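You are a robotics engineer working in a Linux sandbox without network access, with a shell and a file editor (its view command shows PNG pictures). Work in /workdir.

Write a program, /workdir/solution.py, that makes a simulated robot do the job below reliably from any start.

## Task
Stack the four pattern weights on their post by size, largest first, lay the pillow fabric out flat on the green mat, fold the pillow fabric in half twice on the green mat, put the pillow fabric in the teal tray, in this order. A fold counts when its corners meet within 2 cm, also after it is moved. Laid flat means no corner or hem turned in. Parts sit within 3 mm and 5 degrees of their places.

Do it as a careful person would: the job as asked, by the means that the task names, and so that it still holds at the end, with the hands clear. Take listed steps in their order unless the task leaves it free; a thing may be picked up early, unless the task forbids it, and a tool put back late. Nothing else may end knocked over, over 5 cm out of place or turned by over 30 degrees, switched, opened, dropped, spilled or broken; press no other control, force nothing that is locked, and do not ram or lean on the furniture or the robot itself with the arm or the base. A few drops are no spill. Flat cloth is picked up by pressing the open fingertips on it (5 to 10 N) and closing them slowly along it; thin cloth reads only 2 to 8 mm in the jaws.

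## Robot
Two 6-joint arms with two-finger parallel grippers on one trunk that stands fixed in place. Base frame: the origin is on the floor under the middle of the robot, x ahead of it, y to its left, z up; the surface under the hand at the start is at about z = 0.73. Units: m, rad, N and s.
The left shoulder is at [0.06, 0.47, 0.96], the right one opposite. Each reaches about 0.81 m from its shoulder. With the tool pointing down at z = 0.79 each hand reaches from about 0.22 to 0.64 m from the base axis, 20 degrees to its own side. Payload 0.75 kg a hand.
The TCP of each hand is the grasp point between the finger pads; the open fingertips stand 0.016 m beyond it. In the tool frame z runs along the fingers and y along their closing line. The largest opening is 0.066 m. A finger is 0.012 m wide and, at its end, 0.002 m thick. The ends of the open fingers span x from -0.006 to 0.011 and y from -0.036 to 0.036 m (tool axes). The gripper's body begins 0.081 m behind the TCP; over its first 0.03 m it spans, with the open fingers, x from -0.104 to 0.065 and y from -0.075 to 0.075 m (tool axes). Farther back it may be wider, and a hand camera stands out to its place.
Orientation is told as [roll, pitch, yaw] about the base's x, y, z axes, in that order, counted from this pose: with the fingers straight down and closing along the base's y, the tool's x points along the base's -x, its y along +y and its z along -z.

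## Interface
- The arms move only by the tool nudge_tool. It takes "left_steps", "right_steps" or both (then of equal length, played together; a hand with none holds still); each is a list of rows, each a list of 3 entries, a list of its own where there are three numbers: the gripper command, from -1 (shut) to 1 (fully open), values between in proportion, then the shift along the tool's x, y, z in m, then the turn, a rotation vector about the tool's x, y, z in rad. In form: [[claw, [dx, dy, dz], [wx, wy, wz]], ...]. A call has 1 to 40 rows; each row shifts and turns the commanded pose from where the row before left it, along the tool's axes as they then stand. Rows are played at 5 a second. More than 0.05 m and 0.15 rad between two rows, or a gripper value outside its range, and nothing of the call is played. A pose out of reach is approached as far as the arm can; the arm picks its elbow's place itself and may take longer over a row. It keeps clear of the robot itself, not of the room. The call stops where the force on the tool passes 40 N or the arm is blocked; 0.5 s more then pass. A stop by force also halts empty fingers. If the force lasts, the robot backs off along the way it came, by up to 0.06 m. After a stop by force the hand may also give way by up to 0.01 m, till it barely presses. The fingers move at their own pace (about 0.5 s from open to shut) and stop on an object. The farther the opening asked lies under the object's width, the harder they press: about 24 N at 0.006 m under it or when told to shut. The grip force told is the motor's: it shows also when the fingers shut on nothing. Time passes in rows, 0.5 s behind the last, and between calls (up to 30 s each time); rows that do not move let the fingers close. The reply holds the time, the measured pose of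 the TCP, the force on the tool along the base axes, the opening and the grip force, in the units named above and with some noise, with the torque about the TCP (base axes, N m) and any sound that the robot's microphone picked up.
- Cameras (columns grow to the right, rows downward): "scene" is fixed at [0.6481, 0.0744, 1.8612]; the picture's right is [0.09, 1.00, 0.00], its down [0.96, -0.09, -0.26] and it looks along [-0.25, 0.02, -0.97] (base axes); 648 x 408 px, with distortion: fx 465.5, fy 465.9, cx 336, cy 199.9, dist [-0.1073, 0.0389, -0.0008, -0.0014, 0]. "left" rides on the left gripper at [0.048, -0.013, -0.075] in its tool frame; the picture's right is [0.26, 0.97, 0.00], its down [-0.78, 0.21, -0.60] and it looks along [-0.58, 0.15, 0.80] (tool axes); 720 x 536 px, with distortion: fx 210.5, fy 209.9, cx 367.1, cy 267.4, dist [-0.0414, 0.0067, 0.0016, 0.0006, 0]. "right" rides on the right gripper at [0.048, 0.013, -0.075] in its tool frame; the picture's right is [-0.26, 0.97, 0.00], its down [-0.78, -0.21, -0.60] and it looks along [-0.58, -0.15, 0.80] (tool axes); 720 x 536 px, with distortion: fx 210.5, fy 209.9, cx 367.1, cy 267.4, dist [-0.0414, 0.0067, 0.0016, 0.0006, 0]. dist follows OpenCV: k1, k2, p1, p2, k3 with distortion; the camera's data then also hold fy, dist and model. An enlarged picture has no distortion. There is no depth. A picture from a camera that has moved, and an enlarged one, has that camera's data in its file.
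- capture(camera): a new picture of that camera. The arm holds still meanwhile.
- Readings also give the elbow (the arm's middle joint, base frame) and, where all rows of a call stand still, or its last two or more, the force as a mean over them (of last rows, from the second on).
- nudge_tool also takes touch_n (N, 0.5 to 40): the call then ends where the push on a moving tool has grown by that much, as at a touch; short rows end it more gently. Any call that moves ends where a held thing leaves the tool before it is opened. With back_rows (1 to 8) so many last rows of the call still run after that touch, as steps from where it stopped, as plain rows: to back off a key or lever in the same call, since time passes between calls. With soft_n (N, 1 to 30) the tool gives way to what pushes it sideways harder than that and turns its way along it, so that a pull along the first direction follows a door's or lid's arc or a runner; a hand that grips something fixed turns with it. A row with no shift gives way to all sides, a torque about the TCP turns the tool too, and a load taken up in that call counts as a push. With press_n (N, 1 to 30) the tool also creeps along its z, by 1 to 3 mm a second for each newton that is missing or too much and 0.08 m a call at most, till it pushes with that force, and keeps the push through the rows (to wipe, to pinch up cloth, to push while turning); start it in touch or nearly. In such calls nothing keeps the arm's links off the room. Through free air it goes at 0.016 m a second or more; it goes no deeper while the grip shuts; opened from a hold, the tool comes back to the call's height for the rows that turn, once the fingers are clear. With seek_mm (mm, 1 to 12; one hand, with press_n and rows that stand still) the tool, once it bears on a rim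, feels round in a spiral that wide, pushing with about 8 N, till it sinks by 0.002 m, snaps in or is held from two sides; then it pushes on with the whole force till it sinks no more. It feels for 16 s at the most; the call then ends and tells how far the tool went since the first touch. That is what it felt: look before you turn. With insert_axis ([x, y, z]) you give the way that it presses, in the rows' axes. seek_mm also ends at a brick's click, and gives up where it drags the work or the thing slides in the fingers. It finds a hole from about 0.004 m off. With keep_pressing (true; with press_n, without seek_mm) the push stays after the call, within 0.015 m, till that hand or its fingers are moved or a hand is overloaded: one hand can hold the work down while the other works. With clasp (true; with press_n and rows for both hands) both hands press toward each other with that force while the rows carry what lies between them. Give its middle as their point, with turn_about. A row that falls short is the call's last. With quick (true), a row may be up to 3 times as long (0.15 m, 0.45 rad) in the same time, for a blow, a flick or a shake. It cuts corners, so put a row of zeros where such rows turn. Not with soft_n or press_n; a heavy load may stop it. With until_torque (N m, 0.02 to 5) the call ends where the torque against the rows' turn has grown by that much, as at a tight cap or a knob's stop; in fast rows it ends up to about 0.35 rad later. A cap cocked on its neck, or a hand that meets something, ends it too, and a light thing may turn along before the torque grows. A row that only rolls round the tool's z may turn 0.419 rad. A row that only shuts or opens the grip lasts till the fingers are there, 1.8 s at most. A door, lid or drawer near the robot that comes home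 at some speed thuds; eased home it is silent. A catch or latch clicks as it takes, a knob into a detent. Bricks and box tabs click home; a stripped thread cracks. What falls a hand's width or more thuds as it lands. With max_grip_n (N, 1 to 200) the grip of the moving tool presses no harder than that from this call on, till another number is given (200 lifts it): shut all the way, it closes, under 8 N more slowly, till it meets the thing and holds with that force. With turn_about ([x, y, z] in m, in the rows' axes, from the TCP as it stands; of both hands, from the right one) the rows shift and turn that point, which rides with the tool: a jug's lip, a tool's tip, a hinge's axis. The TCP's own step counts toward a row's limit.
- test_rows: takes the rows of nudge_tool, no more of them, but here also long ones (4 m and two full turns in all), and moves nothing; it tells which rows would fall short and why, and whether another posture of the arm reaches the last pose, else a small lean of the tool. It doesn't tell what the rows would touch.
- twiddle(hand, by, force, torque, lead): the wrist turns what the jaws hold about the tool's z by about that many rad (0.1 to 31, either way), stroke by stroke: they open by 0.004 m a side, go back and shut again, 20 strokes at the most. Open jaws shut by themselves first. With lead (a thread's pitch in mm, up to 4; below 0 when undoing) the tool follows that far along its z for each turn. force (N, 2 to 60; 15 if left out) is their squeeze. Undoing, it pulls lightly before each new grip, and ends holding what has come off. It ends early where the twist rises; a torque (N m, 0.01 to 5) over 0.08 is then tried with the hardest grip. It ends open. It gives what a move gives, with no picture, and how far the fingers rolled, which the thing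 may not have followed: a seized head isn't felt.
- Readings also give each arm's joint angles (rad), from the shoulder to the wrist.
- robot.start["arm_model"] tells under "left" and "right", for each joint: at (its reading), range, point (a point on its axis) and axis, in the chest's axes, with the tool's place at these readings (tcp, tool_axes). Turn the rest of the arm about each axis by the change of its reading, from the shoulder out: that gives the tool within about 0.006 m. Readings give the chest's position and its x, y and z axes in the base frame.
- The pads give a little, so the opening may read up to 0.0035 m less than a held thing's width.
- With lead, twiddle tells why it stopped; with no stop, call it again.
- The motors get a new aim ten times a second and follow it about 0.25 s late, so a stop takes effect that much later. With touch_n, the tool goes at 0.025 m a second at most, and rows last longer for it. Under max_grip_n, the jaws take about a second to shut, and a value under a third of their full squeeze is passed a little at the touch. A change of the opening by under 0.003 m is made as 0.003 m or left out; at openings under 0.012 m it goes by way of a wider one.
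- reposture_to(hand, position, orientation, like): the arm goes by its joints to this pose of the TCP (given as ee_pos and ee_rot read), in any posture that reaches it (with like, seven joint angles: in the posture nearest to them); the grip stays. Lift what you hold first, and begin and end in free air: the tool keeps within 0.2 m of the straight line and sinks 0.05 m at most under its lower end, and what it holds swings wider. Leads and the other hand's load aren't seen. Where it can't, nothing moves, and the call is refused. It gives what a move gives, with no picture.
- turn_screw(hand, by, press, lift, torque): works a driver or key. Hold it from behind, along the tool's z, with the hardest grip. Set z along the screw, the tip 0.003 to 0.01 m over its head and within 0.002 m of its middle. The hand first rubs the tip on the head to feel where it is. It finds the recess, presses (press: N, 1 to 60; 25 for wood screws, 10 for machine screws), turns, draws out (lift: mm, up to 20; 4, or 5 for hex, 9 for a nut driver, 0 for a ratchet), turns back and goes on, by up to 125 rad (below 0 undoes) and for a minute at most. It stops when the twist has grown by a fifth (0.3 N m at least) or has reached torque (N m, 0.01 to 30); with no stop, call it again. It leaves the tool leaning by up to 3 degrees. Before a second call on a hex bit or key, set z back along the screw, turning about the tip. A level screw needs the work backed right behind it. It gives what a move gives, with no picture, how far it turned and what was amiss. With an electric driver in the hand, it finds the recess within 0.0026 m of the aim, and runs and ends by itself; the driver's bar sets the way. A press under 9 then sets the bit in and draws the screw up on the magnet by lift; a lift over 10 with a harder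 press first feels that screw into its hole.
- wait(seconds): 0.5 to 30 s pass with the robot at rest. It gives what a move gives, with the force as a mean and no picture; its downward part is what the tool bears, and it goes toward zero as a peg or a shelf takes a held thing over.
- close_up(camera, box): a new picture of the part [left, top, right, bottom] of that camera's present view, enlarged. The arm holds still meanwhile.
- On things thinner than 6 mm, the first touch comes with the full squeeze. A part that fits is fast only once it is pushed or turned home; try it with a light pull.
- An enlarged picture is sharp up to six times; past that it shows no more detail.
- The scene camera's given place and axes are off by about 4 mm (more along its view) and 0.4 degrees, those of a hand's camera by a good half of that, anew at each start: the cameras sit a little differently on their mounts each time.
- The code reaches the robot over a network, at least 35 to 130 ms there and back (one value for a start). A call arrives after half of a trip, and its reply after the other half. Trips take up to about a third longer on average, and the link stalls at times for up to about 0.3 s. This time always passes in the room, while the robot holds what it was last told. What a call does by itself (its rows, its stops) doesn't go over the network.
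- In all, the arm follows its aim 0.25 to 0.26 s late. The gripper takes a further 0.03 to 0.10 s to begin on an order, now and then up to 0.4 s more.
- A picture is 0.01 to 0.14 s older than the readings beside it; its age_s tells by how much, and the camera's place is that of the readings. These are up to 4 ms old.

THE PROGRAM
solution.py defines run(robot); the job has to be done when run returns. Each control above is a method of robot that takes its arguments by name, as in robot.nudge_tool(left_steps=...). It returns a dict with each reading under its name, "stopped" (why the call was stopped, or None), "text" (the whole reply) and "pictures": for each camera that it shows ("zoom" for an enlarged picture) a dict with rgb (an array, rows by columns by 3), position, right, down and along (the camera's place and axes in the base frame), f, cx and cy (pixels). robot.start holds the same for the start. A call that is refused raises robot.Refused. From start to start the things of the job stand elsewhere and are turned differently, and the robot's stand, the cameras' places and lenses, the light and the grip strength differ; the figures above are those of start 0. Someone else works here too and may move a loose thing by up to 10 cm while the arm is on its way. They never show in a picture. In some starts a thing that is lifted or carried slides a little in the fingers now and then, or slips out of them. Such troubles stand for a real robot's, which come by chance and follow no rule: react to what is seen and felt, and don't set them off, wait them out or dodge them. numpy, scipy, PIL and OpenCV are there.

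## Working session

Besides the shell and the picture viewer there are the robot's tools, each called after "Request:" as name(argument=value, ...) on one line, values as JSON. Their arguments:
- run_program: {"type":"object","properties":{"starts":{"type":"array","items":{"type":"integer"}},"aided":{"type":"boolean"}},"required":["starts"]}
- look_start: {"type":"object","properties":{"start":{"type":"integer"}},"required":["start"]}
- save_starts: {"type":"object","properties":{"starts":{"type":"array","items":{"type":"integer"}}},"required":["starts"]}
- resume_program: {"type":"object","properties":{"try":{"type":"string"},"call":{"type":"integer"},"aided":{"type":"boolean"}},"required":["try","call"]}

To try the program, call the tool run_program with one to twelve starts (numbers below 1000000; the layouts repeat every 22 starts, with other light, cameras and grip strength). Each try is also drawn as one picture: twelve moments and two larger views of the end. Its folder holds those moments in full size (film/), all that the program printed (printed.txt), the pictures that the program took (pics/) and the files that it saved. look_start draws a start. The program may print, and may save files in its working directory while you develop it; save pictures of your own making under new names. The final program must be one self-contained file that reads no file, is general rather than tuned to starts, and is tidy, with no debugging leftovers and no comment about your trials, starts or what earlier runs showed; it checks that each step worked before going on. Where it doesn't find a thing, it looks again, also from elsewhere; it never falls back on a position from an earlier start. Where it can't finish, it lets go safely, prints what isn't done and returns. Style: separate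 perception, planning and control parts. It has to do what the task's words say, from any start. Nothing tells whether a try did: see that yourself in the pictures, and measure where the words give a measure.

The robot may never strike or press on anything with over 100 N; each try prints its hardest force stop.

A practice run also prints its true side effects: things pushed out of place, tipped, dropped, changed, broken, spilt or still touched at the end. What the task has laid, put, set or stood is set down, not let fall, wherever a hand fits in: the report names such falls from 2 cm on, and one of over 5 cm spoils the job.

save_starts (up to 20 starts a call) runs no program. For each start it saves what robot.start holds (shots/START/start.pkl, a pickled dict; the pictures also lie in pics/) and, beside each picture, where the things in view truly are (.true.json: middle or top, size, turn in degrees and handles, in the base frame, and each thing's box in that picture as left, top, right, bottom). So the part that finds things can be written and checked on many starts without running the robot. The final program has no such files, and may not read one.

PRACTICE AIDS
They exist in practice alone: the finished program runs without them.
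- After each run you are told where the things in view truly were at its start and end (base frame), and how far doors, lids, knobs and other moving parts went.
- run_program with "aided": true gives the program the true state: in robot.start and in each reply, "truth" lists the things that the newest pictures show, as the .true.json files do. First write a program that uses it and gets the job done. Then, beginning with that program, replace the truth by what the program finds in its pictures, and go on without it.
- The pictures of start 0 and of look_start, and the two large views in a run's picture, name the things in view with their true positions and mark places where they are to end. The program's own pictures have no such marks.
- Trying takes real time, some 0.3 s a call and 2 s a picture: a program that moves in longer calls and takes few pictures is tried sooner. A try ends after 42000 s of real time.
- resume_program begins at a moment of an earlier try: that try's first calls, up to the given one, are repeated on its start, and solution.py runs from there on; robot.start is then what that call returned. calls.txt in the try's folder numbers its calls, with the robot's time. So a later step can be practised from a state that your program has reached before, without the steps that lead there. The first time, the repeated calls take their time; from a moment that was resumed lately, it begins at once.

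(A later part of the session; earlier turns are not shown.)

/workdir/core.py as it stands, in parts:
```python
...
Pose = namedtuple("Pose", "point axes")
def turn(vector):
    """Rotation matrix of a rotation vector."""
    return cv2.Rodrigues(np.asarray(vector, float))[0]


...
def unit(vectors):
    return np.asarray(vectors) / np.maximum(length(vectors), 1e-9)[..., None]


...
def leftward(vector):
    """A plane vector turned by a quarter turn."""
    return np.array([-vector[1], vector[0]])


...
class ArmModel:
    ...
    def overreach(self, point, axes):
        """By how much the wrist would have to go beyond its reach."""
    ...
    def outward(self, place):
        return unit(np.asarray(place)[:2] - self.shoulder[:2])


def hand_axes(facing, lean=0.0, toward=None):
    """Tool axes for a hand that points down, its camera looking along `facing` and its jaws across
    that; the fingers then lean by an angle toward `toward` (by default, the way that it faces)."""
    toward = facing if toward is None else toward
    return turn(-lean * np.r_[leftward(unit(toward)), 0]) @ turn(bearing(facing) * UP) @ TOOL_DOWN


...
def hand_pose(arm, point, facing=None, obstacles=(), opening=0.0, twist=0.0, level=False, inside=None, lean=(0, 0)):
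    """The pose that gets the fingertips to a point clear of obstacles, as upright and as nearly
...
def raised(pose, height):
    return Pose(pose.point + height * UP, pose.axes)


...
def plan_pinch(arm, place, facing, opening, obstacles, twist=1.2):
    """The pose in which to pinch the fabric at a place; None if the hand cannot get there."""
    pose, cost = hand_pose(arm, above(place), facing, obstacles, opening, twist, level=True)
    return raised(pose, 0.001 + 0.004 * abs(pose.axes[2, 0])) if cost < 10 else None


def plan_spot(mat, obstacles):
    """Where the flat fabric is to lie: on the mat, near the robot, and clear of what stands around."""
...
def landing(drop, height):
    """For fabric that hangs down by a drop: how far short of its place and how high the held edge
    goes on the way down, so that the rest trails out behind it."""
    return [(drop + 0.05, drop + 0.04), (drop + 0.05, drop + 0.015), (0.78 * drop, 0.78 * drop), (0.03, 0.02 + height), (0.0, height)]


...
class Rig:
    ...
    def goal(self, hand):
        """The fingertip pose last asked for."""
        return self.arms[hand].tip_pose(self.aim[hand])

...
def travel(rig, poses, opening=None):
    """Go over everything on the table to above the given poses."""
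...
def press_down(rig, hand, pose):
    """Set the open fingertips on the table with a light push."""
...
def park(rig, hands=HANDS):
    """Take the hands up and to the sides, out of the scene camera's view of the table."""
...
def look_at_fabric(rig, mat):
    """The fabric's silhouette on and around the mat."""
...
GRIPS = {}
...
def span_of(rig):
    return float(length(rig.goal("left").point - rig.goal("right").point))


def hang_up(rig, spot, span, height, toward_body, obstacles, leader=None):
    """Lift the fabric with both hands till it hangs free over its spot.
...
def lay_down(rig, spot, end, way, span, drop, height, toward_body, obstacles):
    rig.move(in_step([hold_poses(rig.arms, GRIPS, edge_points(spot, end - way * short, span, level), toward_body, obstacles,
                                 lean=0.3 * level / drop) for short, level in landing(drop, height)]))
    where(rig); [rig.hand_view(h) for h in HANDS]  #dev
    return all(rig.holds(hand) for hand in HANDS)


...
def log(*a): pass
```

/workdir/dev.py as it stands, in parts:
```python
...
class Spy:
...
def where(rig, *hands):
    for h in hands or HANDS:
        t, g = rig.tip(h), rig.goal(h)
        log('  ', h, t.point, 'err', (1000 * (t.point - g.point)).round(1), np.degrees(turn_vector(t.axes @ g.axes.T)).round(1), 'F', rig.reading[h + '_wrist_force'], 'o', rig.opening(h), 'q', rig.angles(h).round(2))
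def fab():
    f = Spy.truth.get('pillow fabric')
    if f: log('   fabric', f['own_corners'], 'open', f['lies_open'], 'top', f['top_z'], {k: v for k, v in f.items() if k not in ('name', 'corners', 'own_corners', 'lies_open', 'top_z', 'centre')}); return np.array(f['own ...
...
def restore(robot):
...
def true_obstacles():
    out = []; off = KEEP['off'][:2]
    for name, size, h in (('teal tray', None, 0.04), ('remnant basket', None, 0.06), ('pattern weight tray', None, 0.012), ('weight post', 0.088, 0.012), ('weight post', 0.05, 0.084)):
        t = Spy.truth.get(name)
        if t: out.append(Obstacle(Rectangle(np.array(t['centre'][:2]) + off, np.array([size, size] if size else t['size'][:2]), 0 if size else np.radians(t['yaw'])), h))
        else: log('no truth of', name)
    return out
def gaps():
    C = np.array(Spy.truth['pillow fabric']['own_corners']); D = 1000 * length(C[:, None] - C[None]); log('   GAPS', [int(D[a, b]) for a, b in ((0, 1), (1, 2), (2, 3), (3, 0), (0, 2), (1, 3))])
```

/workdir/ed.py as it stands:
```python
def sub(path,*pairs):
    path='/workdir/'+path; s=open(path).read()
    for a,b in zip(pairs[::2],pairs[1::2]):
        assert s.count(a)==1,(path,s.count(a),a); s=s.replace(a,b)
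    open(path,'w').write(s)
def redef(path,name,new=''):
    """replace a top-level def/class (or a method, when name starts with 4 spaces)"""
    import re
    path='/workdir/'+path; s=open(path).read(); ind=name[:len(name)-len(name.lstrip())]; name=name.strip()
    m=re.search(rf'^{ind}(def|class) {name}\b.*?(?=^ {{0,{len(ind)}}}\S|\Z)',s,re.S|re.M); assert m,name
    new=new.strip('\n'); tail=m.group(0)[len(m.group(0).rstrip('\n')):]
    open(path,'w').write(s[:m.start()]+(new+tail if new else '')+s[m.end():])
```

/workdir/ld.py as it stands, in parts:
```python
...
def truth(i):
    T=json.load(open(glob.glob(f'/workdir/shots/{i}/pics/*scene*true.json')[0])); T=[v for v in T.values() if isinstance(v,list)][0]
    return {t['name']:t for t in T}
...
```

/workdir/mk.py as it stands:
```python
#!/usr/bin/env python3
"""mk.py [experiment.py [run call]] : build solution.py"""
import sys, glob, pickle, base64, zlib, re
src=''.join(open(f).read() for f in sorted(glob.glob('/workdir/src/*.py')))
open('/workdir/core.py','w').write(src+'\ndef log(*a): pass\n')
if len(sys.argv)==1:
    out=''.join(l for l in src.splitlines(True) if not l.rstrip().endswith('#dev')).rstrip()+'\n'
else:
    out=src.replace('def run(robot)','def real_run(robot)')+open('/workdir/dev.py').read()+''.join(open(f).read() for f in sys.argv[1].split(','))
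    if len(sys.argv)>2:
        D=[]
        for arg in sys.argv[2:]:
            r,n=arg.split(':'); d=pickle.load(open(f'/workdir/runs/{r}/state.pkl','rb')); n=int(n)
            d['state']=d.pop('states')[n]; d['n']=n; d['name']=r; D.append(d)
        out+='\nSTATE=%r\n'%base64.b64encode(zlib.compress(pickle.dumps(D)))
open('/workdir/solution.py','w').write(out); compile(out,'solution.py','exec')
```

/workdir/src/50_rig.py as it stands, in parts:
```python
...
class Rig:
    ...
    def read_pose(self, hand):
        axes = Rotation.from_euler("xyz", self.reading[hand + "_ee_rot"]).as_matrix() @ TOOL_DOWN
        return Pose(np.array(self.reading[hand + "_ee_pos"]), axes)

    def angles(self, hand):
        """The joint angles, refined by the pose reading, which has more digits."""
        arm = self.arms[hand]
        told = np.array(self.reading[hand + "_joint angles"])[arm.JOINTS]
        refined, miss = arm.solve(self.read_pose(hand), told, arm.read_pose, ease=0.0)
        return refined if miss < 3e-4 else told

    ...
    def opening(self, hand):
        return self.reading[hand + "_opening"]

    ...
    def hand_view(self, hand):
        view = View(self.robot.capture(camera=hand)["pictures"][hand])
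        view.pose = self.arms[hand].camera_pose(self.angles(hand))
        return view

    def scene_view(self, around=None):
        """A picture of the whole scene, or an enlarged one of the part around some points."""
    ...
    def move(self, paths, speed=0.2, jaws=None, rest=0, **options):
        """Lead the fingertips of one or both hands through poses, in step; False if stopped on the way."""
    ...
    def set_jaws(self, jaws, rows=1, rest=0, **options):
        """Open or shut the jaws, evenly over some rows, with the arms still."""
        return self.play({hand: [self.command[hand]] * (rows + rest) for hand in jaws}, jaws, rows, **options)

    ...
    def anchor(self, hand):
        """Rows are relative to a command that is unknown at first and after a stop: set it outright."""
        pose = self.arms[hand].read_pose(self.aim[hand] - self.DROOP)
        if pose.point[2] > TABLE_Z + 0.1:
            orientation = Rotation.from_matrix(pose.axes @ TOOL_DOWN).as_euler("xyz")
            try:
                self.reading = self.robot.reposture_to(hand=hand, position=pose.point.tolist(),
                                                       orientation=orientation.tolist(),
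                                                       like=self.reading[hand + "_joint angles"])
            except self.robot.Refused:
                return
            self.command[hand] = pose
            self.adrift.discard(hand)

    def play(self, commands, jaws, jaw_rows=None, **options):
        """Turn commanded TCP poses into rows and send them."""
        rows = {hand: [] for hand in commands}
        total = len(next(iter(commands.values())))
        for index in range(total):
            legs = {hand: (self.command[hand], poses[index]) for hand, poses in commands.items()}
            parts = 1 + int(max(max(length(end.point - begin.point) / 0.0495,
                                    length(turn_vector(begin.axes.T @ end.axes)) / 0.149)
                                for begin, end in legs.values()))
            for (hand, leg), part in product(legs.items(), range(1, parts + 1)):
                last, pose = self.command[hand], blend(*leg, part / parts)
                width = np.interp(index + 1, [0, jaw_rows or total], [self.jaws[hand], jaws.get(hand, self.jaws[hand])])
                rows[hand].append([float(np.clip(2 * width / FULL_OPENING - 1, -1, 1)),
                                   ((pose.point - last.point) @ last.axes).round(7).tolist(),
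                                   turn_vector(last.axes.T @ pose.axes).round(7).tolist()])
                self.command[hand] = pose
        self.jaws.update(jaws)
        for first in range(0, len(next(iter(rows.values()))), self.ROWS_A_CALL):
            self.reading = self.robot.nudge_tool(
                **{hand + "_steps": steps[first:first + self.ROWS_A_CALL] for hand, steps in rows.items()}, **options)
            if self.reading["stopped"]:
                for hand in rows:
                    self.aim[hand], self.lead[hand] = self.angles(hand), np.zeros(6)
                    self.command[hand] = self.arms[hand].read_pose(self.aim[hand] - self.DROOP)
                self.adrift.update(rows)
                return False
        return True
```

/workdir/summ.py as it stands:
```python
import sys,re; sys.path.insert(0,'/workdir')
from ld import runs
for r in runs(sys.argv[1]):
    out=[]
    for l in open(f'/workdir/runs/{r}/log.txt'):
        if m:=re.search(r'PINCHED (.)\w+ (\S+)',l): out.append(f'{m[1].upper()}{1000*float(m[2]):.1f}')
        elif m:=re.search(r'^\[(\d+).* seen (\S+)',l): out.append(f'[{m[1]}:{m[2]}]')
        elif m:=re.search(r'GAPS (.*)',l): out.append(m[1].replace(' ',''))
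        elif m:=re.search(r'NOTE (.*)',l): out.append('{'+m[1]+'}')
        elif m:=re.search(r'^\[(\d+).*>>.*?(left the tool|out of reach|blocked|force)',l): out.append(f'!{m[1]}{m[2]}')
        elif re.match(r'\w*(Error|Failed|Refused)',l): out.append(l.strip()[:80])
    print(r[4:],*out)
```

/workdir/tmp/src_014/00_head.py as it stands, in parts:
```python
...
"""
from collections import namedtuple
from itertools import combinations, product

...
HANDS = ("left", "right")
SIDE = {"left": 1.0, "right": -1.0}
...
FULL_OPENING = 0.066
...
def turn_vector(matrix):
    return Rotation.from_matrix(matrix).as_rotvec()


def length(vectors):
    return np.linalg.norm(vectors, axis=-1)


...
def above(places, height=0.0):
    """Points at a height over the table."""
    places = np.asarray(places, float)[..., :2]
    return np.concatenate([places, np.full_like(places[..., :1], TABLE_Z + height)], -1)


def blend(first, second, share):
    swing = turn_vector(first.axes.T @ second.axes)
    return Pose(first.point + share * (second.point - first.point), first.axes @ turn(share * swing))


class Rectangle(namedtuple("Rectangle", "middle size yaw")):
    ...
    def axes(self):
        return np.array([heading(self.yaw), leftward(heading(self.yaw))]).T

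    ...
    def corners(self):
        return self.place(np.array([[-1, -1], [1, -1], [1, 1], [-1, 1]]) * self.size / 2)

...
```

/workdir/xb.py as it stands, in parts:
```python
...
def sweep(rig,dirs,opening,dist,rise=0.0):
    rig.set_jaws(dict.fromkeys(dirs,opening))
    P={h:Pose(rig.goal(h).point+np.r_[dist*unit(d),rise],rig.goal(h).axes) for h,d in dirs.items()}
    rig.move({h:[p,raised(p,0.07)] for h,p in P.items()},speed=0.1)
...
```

View /workdir/tmp/a.png

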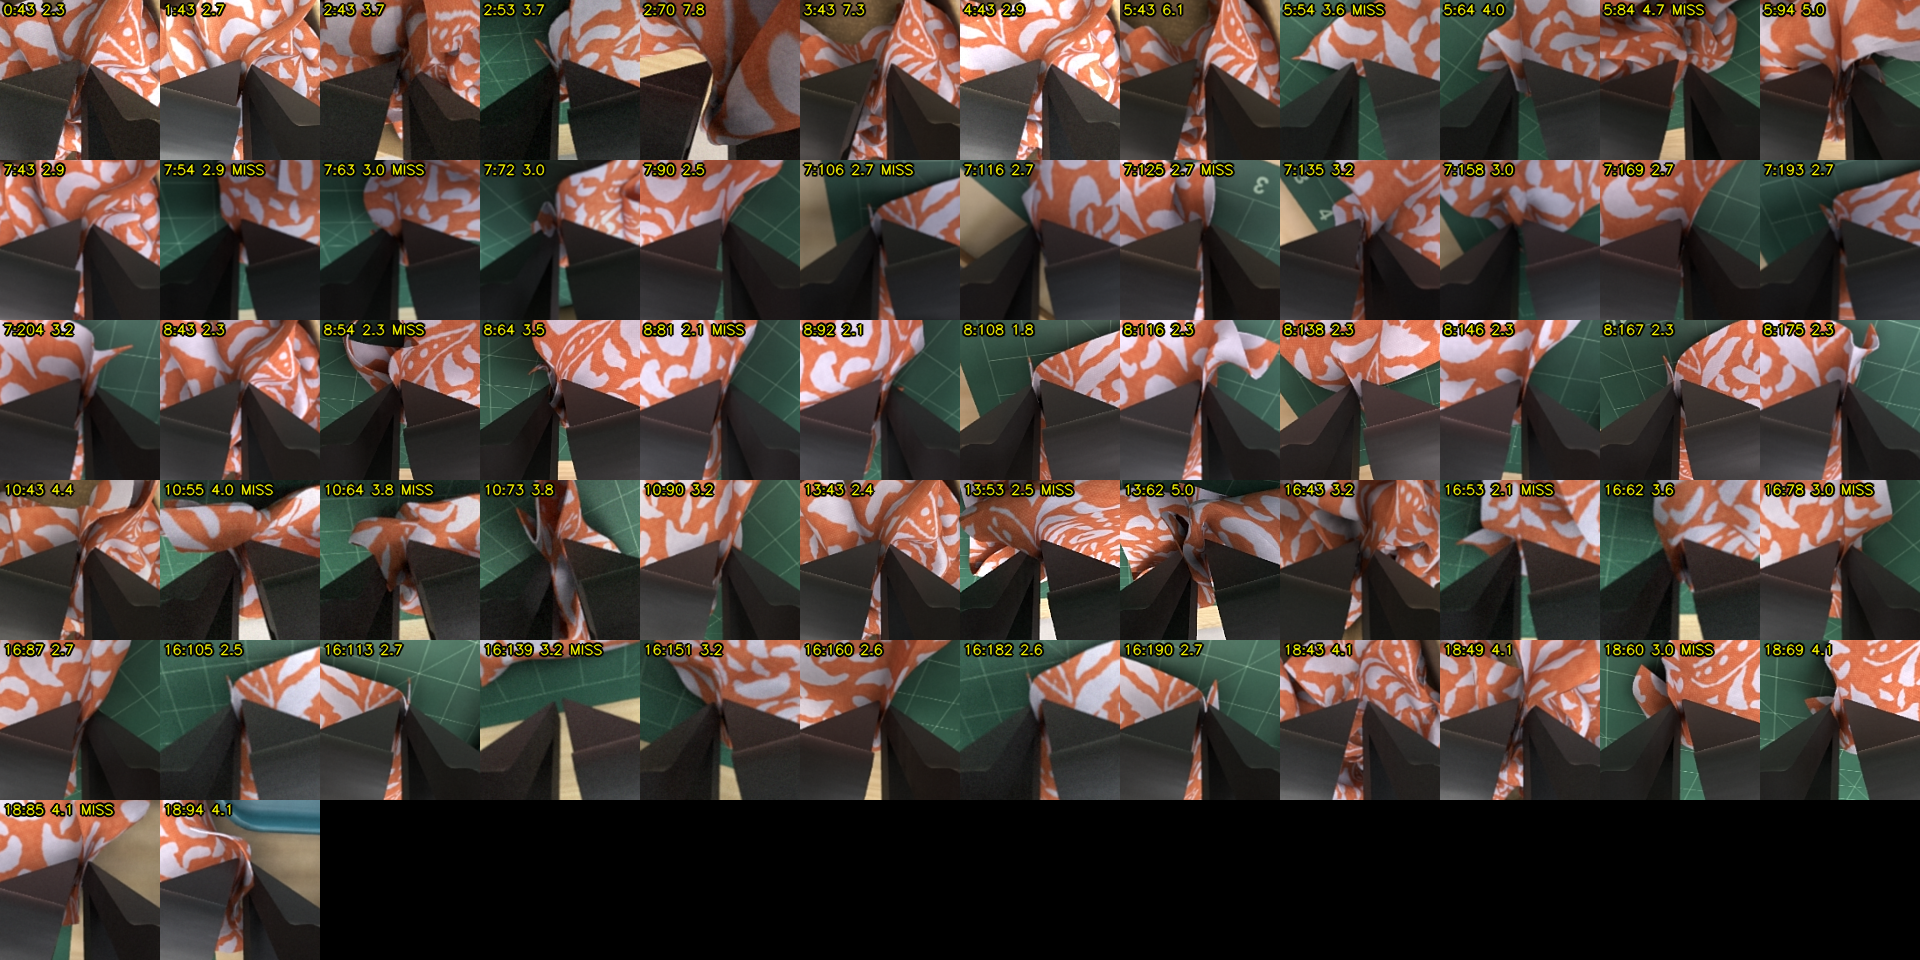

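```bash
cd /workdir; sed -n '/^\[104 /,/^\[131 /p' runs/018_start8/log.txt | cut -c1-200 | grep -v BITE; sed -n '/^\[116 /,/^\[129 /p' runs/018_start16/log.txt | cut -c1-200 | grep -v BITE;  sed -n 104,131p runs/018_start8/calls.txt | tr '\n' ';'
```

```text
[116 149s 393r]    left [0.3421 0.1392 0.7392] err [-0.8 -3.1  3.2] [-0.5 -0.1 -0.1] F [2.5, -3.4, 1.8] o 0.0032 q [0.81 0.62 1.73 0.08 0.85 1.01]
[116 149s 393r]    right [ 0.3583 -0.213   0.7382] err [1.  4.5 2.2] [ 0.1 -0.1  0.5] F [1.4, 3.3, 1.5] o 0.0025 q [ 0.73  0.53  1.94 -0.01  0.63  0.7 ]
[120 152s 402r]    >> nudge_tool ['stopped in row 2 (left hand): the held thing left the tool; the commanded pose is now the measured one']
[120 152s 402r]    left [0.3392 0.1387 0.7315] err [0. 0. 0.] [0. 0. 0.] F [-1.2, 0.4, 2.3] o 0.0029 q [0.82 0.64 1.73 0.08 0.83 1.01]
[122 153s 406r]    right [ 0.3558 -0.211   0.7338] err [-1.5  6.5  3.8] [0.1 0.  1.1] F [-2.5, -1.3, 1.5] o 0.0025 q [ 0.74  0.54  1.95 -0.01  0.62  0.69]
[123 154s 408r]    right [ 0.3562 -0.2109  0.7317] err [-1.1  6.5  4.7] [ 0.2 -0.1  1. ] F [-3.0, -2.1, 3.4] o 0.0024 q [ 0.74  0.54  1.95 -0.01  0.61  0.7 ]
[124 155s 410r]    right [ 0.3576 -0.2104  0.7308] err [0.3 7.1 6. ] [ 0.3 -0.1  1. ] F [-3.1, -2.5, 7.9] o 0.0025 q [ 0.74  0.55  1.94 -0.01  0.61  0.69]
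[129 176s 452r]    fabric [[0.648, -0.248, 0.735], [0.62, 0.176, 0.732], [0.317, 0.177, 0.731], [0.342, -0.247, 0.731]] open 0.97 top 0.745 {}
104 130.0 s nudge_tool;105 131.5 s nudge_tool;106 137.1 s nudge_tool;107 138.9 s nudge_tool;108 138.9 s capture;109 139.7 s nudge_tool;110 142.8 s nudge_tool;111 142.9 s capture;112 144.1 s nudge_tool;113 145.1 s nudge_tool;114 146.8 s nudge_tool;115 148.1 s nudge_tool;116 148.2 s capture;117 150.7 s nudge_tool;118 150.8 s capture;119 152.0 s reposture_to;120 157.0 s nudge_tool;121 157.1 s capture;122 157.1 s capture;123 157.9 s nudge_tool;124 158.9 s nudge_tool;125 159.9 s nudge_tool;126 160.9 s nudge_tool;127 163.5 s nudge_tool;128 164.2 s nudge_tool;129 165.2 s nudge_tool;130 167.8 s nudge_tool;131 167.9 s close_up;
```

```bash
cd /workdir; cp -r src tmp/src_018; cat > tmp/p1.py <<'E'
import sys; sys.path.insert(0,'/workdir')
from ed import *
redef('src/50_rig.py','    play','''
    def play(self, commands, jaws, jaw_rows=None, **options):
        """Go through commanded TCP poses; False if stopped by force.

        Soft things that settle in the jaws also end a call, so the rest is then played on."""
        total = len(next(iter(commands.values())))
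        widths = {hand: np.interp(np.arange(total) + 1, [0, jaw_rows or total],
                                  [self.jaws[hand], jaws.get(hand, self.jaws[hand])]) for hand in commands}
        self.jaws.update(jaws)
        done = 0
        while done < total:
            rows, origins = self.rows_for(commands, widths, done)
            self.reading = self.robot.nudge_tool(**rows, **options)
            if not self.reading["stopped"]:
                done = origins[-1] + 1
                continue
            log('STOP', self.reading["stopped"])  #dev
            self.adrift.update(commands)
            for hand in commands:
                self.command[hand] = self.arms[hand].read_pose(self.angles(hand) - self.DROOP)
            settled = re.search(r"row (\\d+).*left the tool", self.reading["text"])
            if not settled:
                for hand in commands:
                    self.aim[hand], self.lead[hand] = self.angles(hand), np.zeros(6)
                return False
            done = origins[min(int(settled[1]), len(origins)) - 1]
        return True

    def rows_for(self, commands, widths, first):
        """The rows of one call, from a given pose on, and the pose that each row leads toward."""
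        rows, origins = {hand + "_steps": [] for hand in commands}, []
        for index in range(first, len(next(iter(commands.values())))):
            legs = {hand: (self.command[hand], poses[index]) for hand, poses in commands.items()}
            parts = 1 + int(max(max(length(end.point - begin.point) / 0.0495,
                                    length(turn_vector(begin.axes.T @ end.axes)) / 0.149)
                                for begin, end in legs.values()))
            if len(origins) + parts > self.ROWS_A_CALL:
                break
            origins += [index] * parts
            for (hand, leg), part in product(legs.items(), range(1, parts + 1)):
                last, pose = self.command[hand], blend(*leg, part / parts)
                rows[hand + "_steps"].append([float(np.clip(2 * widths[hand][index] / FULL_OPENING - 1, -1, 1)),
                                              ((pose.point - last.point) @ last.axes).round(7).tolist(),
                                              turn_vector(last.axes.T @ pose.axes).round(7).tolist()])
                self.command[hand] = pose
        return rows, origins
''')
sub('src/50_rig.py','TABLE_Z + 0.1:','TABLE_Z + 0.045:')
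sub('src/00_head.py','from collections import namedtuple\nfrom itertools import combinations, product','import re\nfrom collections import namedtuple\nfrom itertools import product')
E
python3 tmp/p1.py
cat > e14.py <<'E'
def cg():
    C=np.array(Spy.truth['pillow fabric']['own_corners']); log('NOTE',(1000*(C-[*C[0,:2],0.73])).round().astype(int).tolist())
def one_lay(rig,hand,end,way,drop,height,facing,floor=0.0):
    arm=rig.arms[hand]
    rig.move({hand:[hand_pose(arm,above(end-way*s,l+floor),facing)[0] for s,l in landing(drop,height)]})
def main(robot):
    rig,mat=restore(robot); rig.scene_view(); obstacles=true_obstacles(); spot=plan_spot(mat,obstacles)
    seen=look_at_fabric(rig,mat); c=[t.place for t in seen.corners()]
    b=seen.box; ahead,across=b.axes.T
    for h,m in (('right',(c[0]+c[1])/2),('left',(c[2]+c[3])/2)):
        m=seen.rim[np.argmin(length(seen.rim-m))]
        P=plan_pinch(rig.arms[h],m-SIDE[h]*0.02*across,-SIDE[h]*across,0.05,obstacles,0.3)
        travel(rig,{h:P},0.05); press_down(rig,h,P); rig.set_jaws({h:0}); log('PINCHED',h,rig.opening(h)); GRIPS[h]=0
    s=span_of(rig)
    hang_up(rig,spot,s,0.2,0,obstacles); [rig.hand_view(h) for h in HANDS]; fab()
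    lay_down(rig,spot,-0.135,-1,s,0.135,0.01,0,obstacles)
    sweep(rig,dict.fromkeys(HANDS,-spot.axes[:,0]),0.04,0.015); park(rig); seen=look_at_fabric(rig,mat); gaps(); cg()
    b=seen.box; ahead,across=b.axes.T; h='left'
    P=plan_pinch(rig.arms[h],b.middle,ahead,0.055,obstacles,0.1)
    travel(rig,{h:P},0.055); press_down(rig,h,P); rig.set_jaws({h:0}); log('PINCHED',h,rig.opening(h))
    rig.move({h:raised(P,0.1)}); rig.hand_view(h); look_at_fabric(rig,mat)
    rig.move({h:raised(P,0.26)}); rig.hand_view('right'); cg()
    one_lay(rig,h,b.middle+0.13*across+0.03*ahead,across,0.195,0.012,ahead)
    sweep(rig,{h:across},0.04,0.015); park(rig,[h]); seen=look_at_fabric(rig,mat); gaps(); cg()
E
./mk.py xb.py,e14.py 018_start16:206 018_start8:190
```

```text
(no output)
```

Request:
resume_program(try="018_start8", call=190, aided=true)

```text
start 8: the program ran to its end; ended at 301 s after 34 calls; force stops 0; side effects: none; picture: runs/019_start8/film.png
truly, at the start (base frame, m): weight post middle [0.56, -0.364, 0.772], turned -36.0 degrees; large pattern weight middle [0.422, -0.431, 0.744], turned -90.0 degrees; medium pattern weight middle [0.329, -0.364, 0.744], turned -90.0 degrees; small pattern weight middle [0.329, -0.442, 0.744], turned -90.0 degrees; tiny pattern weight middle [0.407, -0.353, 0.744], turned -172.0 degrees; pillow fabric middle [0.647, 0.311, 0.753], its own corners [[0.718, 0.412, 0.745], [0.546, 0.39, 0.739], [0.56, 0.217, 0.739], [0.761, 0.244, 0.747]], 28% lying open; green mat top [0.475, -0.025, 0.73], turned 90.0 degrees; fabric tray top [0.398, 0.363, 0.734], turned -87.0 degrees; pattern weight tray middle [0.375, -0.401, 0.736], turned -90.0 degrees
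truly, at the end (base frame, m): weight post middle [0.56, -0.364, 0.772], turned -36.0 degrees; large pattern weight middle [0.422, -0.431, 0.744], turned -90.0 degrees; medium pattern weight middle [0.329, -0.364, 0.744], turned -90.0 degrees; small pattern weight middle [0.329, -0.442, 0.744], turned -90.0 degrees; tiny pattern weight middle [0.407, -0.353, 0.744], turned -172.0 degrees; pillow fabric middle [0.402, -0.036, 0.743], its own corners [[0.529, -0.098, 0.731], [0.473, -0.103, 0.731], [0.385, 0.009, 0.731], [0.31, -0.134, 0.731]], 28% lying open; green mat top [0.475, -0.025, 0.73], turned 90.0 degrees; fabric tray top [0.398, 0.363, 0.734], turned -87.0 degrees; teal tray middle [0.398, 0.363, 0.75], turned -87.0 degrees; pattern weight tray middle [0.375, -0.401, 0.736], turned -90.0 degrees
```

```bash
cd /workdir; ls runs | tail -2; python3 summ.py '019*'; R=0.3 python3 pick.py 019 5 8:192-300
```

```text
018_start8
019_start8
start8 [192:0.1346] R3.9 L2.1 [210:0.0689] [436,15,438,12,446,428] {[[0, 0, 4], [-49, 434, 5], [-38, 445, 4], [-10, 7, 1]]} L2.3 [217:0.0351] {[[0, 0, 50], [-25, 55, 57], [-135, 118, 3], [-148, -61, 1]]} [224:0.036] [56,142,161,221,179,165] {[[0, 0, 1], [-56, -5, 1], [-144, 107, 1], [-219, -36, 1]]}
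```

View /workdir/tmp/a.png

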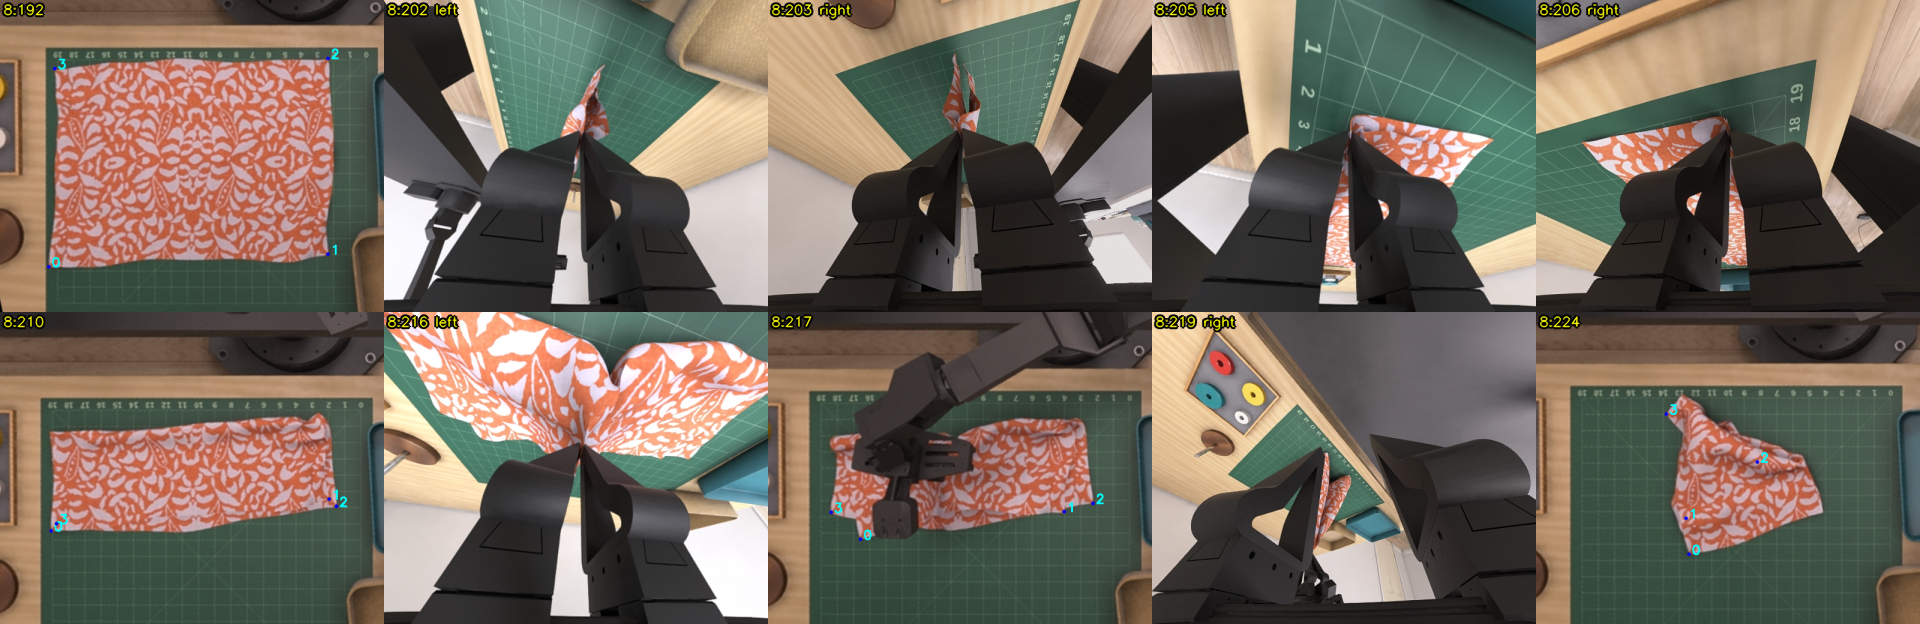

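```bash
cd /workdir; cat > xf.py <<'E'
def cg():
    C=np.array(Spy.truth['pillow fabric']['own_corners']); log('NOTE',str((1000*(C-[*C[0,:2],0.73])).round().astype(int).tolist()).replace(' ',''))
def fold1(rig,mat,obstacles,spot,end=-0.135):
    seen=look_at_fabric(rig,mat); c=[t.place for t in seen.corners()]
    b=seen.box; ahead,across=b.axes.T
    for h,m in (('right',(c[0]+c[1])/2),('left',(c[2]+c[3])/2)):
        m=seen.rim[np.argmin(length(seen.rim-m))]
        P=plan_pinch(rig.arms[h],m-SIDE[h]*0.02*across,-SIDE[h]*across,0.05,obstacles,0.3)
        travel(rig,{h:P},0.05); press_down(rig,h,P); rig.set_jaws({h:0.002}); log('PINCHED',h,rig.opening(h)); GRIPS[h]=0
    s=span_of(rig)
    rig.move({h:raised(rig.goal(h),0.2) for h in HANDS})
    lay_down(rig,spot,end,-1,s,0.135,0.01,0,obstacles)
    sweep(rig,dict.fromkeys(HANDS,-spot.axes[:,0]),0.04,0.015); park(rig); seen=look_at_fabric(rig,mat); gaps(); cg()
    return seen
def scoop_axes(arm,place,inward,lean):
    facing=leftward(inward)*np.sign(leftward(inward)@arm.outward(place))
    for extra in np.arange(0,0.8,0.05):
        A=hand_axes(facing,lean,inward); A=A@turn([0,-extra,0])
        if arm.overreach(above(place-0.015*inward),A)<-0.005: break
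    log('scoop extra',extra); return A
def finger_at(place,height,A,inward,opening):
    y=A[:,1]*np.sign(A[:2,1]@inward)
    return Pose(above(place,height)+y*opening/2,A)
def scoop(rig,h,edge,inward,lean,opening,depth,final=None,ask=0.002):
    A=scoop_axes(rig.arms[h],edge,inward,lean)
    P=finger_at(edge-0.012*inward,0.001,A,inward,opening)
    travel(rig,{h:P},opening); press_down(rig,h,P); dz=rig.goal(h).point[2]-P.point[2]+0.001; rig.hand_view(h)
    if depth>-0.012: rig.move({h:finger_at(edge+depth*inward,dz,A,inward,opening)},speed=0.03); where(rig,h)
    rig.hand_view(h)
    E=finger_at(edge+(final or depth)*inward,dz,A,inward,0.002); d=length(E.point-rig.goal(h).point)
    rig.move({h:E},speed=d/1.6,jaws={h:ask},rest=0); where(rig,h); log('PINCHED',h,rig.opening(h))
    return E
E
cat > e15.py <<'E'
def main(robot):
    rig,mat=restore(robot); rig.scene_view(); obstacles=true_obstacles(); spot=plan_spot(mat,obstacles)
    seen=fold1(rig,mat,obstacles,spot)
    for h,lean,opening,depth,final in (('right',0.75,0.035,0.022,None),('left',0,0.04,-0.012,0.028),('right',0.4,0.035,0.022,None)):
        c=seen.corners(); a,b=(c[1],c[0]) if h=='right' else (c[2],c[3])
        edge=a.place+0.03*unit(b.place-a.place); edge=seen.rim[np.argmin(length(seen.rim-edge))]; inward=-SIDE[h]*seen.box.axes[:,1]
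        E=scoop(rig,h,edge,inward,lean,opening,depth,final)
        rig.move({h:Pose(E.point+np.r_[0.02*inward,0.06],E.axes)}); rig.hand_view(h); cg()
        rig.move({h:Pose(above(edge+0.015*inward,0.006),E.axes)})
        rig.move({h:finger_at(edge+0.01*inward,0.004,E.axes,inward,0.03)},jaws={h:0.03},speed=0.03)
        rig.move({h:[finger_at(edge-0.02*inward,0.004,E.axes,inward,0.03),finger_at(edge-0.02*inward,0.08,E.axes,inward,0.03)]},speed=0.1)
        park(rig,[h]); seen=look_at_fabric(rig,mat); cg()
E
./mk.py xb.py,xf.py,e15.py 018_start16:206 018_start8:190
```

```text
(no output)
```

Request:
resume_program(try="018_start8", call=190, aided=true)

```text
start 8: the program ran to its end; ended at 336 s after 72 calls; force stops 1, the hardest at 40 N; side effects: none; picture: runs/020_start8/film.png
truly, at the start (base frame, m): weight post middle [0.56, -0.364, 0.772], turned -36.0 degrees; large pattern weight middle [0.422, -0.431, 0.744], turned -90.0 degrees; medium pattern weight middle [0.329, -0.364, 0.744], turned -90.0 degrees; small pattern weight middle [0.329, -0.442, 0.744], turned -90.0 degrees; tiny pattern weight middle [0.407, -0.353, 0.744], turned -172.0 degrees; pillow fabric middle [0.647, 0.311, 0.753], its own corners [[0.718, 0.412, 0.745], [0.546, 0.39, 0.739], [0.56, 0.217, 0.739], [0.761, 0.244, 0.747]], 28% lying open; green mat top [0.475, -0.025, 0.73], turned 90.0 degrees; fabric tray top [0.398, 0.363, 0.734], turned -87.0 degrees; pattern weight tray middle [0.375, -0.401, 0.736], turned -90.0 degrees
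truly, at the end (base frame, m): weight post middle [0.56, -0.364, 0.772], turned -36.0 degrees; large pattern weight middle [0.422, -0.431, 0.744], turned -90.0 degrees; medium pattern weight middle [0.329, -0.364, 0.744], turned -90.0 degrees; small pattern weight middle [0.329, -0.442, 0.744], turned -90.0 degrees; tiny pattern weight middle [0.407, -0.353, 0.744], turned -172.0 degrees; pillow fabric middle [0.391, -0.074, 0.733], its own corners [[0.462, -0.298, 0.742], [0.463, 0.132, 0.734], [0.453, 0.15, 0.737], [0.464, -0.286, 0.731]], 53% lying open; green mat top [0.475, -0.025, 0.73], turned 90.0 degrees; fabric tray top [0.398, 0.363, 0.734], turned -87.0 degrees; teal tray middle [0.398, 0.363, 0.75], turned -87.0 degrees; pattern weight tray middle [0.375, -0.401, 0.736], turned -90.0 degrees
```

```bash
cd /workdir; python3 summ.py '020*'; grep -E 'STOP|extra|  (left|right) ' runs/020*/log.txt | cut -c1-130 | tail -22; R=0.3 python3 pick.py 020 4 8:211-300
```

```text
start8 [192:0.1345] !196left the tool R2.5 L2.5 [212:0.0694] [437,15,436,22,451,422] {[[0,0,3],[-22,437,2],[-27,451,6],[-17,15,1]]} !217force !219left the tool R3.5 !221left the tool {[[0,0,61],[-6,401,2],[-11,415,6],[3,-16,1]]} [229:0.0687] {[[0,0,1],[-16,431,2],[-21,445,6],[-3,11,1]]} !237left the tool L1.6 {[[0,0,1],[-14,431,5],[-22,444,6],[-3,11,1]]} [246:0.0697] {[[0,0,1],[-21,434,4],[-28,448,6],[-4,10,1]]} R2.5 {[[0,0,70],[0,383,4],[-10,401,7],[1,-27,2]]} [262:0.0698] {[[0,0,12],[1,430,4],[-9,448,7],[2,12,1]]}
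[202 263s 44r]    left [0.4528 0.1488 0.7316] err [ 7.8  0.6 -0.1] [ 0.  -0.6  0.3] F [0.8, -0.8, 11.2] o 0.0504 q [ 0.71  0.84  1
[206 272s 77r]    left [0.3226 0.1491 0.7341] err [ 2.4 -0.7 -5.9] [0.3 0.2 0.5] F [1.2, -1.1, 2.5] o 0.0025 q [ 0.9   0.6   1.81 
[206 272s 77r]    right [ 0.3357 -0.2466  0.7385] err [-0.3 -0.  -1.5] [ 0.1 -0.2 -0. ] F [-1.0, 0.0, 1.4] o 0.0025 q [ 0.69  0.45
[212 276s 88r] scoop extra 0.0
[215 282s 92r]    right [ 0.4467 -0.2757  0.7437] err [ 0.4 -2.5  2.7] [ 0.1  0.2 -0.2] F [-9.5, -5.5, 13.6] o 0.0357 q [ 0.11  0.
[217 284s 94r] STOP stopped in row 6 (right hand): the force on the tool passed its limit at 40 N (the readings are from after the
[217 284s 94r]    right [ 0.4553 -0.2693  0.7439] err [0. 0. 0.] [0. 0. 0.] F [0.8, 1.3, 3.3] o 0.0361 q [ 0.13  0.68  1.88  1.12 
[219 287s 105r] STOP stopped in row 8 (right hand): the held thing left the tool; the commanded pose is now the measured one
[220 288s 108r]    right [ 0.4502 -0.2491  0.7328] err [5.1 2.3 3.1] [ 0.6 -0.6 -0. ] F [-0.9, -1.0, 6.5] o 0.0035 q [ 0.17  0.73 
[221 289s 113r] STOP stopped in row 2 (right hand): the held thing left the tool; the commanded pose is now the measured one
[229 298s 129r] scoop extra 0.0
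[232 303s 135r]    left [0.4299 0.1605 0.7317] err [ 9.6 -4.5  2.7] [ 0.1 -0.5  0. ] F [-4.3, 3.5, 18.8] o 0.0391 q [ 0.71  0.77  
[233 304s 137r]    left [0.4295 0.1608 0.7317] err [ 9.3 -4.2 -1.2] [-0.1 -0.7  0.1] F [4.9, -2.2, 5.8] o 0.0396 q [ 0.71  0.76  1
[234 305s 139r]    left [0.43   0.1605 0.7318] err [ 9.7 -4.5  0.2] [-0.2 -0.8  0.1] F [-0.4, 1.1, 6.5] o 0.0393 q [ 0.71  0.76  1
[237 307s 150r] STOP stopped in row 8 (left hand): the held thing left the tool; the commanded pose is now the measured one
[238 308s 153r]    left [0.4273 0.1437 0.7317] err [ 5.9 -0.3  0. ] [-0.1 -0.6  0.4] F [5.4, -3.1, 4.3] o 0.0016 q [ 0.74  0.79  1
[246 316s 167r] scoop extra 0.0
[249 322s 170r]    right [ 0.4459 -0.2542  0.7376] err [-0.8 -2.3  1.8] [-0.   0.6 -0.2] F [-14.0, -6.8, 21.5] o 0.0357 q [ 0.32  
[250 323s 171r]    right [ 0.4457 -0.2539  0.7378] err [-0.9 -2.  -3. ] [ 0.   0.9 -0.4] F [-1.7, -0.2, 2.5] o 0.0359 q [ 0.32  0.
[251 324s 171r]    right [ 0.4459 -0.2541  0.7377] err [-0.8 -2.2 -0.5] [-0.1  0.8 -0.3] F [-11.1, -4.2, 14.7] o 0.0359 q [ 0.32  
[253 326s 176r]    right [ 0.4548 -0.2336  0.7375] err [ 10.4 -15.6  -0.7] [-0.5 -0.  -2. ] F [-4.3, -9.1, 12.7] o 0.0343 q [ 0.36
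[255 328s 183r]    right [ 0.4483 -0.2261  0.7356] err [2.9 7.  3.8] [ 0.5 -0.7  0.2] F [1.6, 2.4, 10.9] o 0.0025 q [ 0.38  0.64  
```

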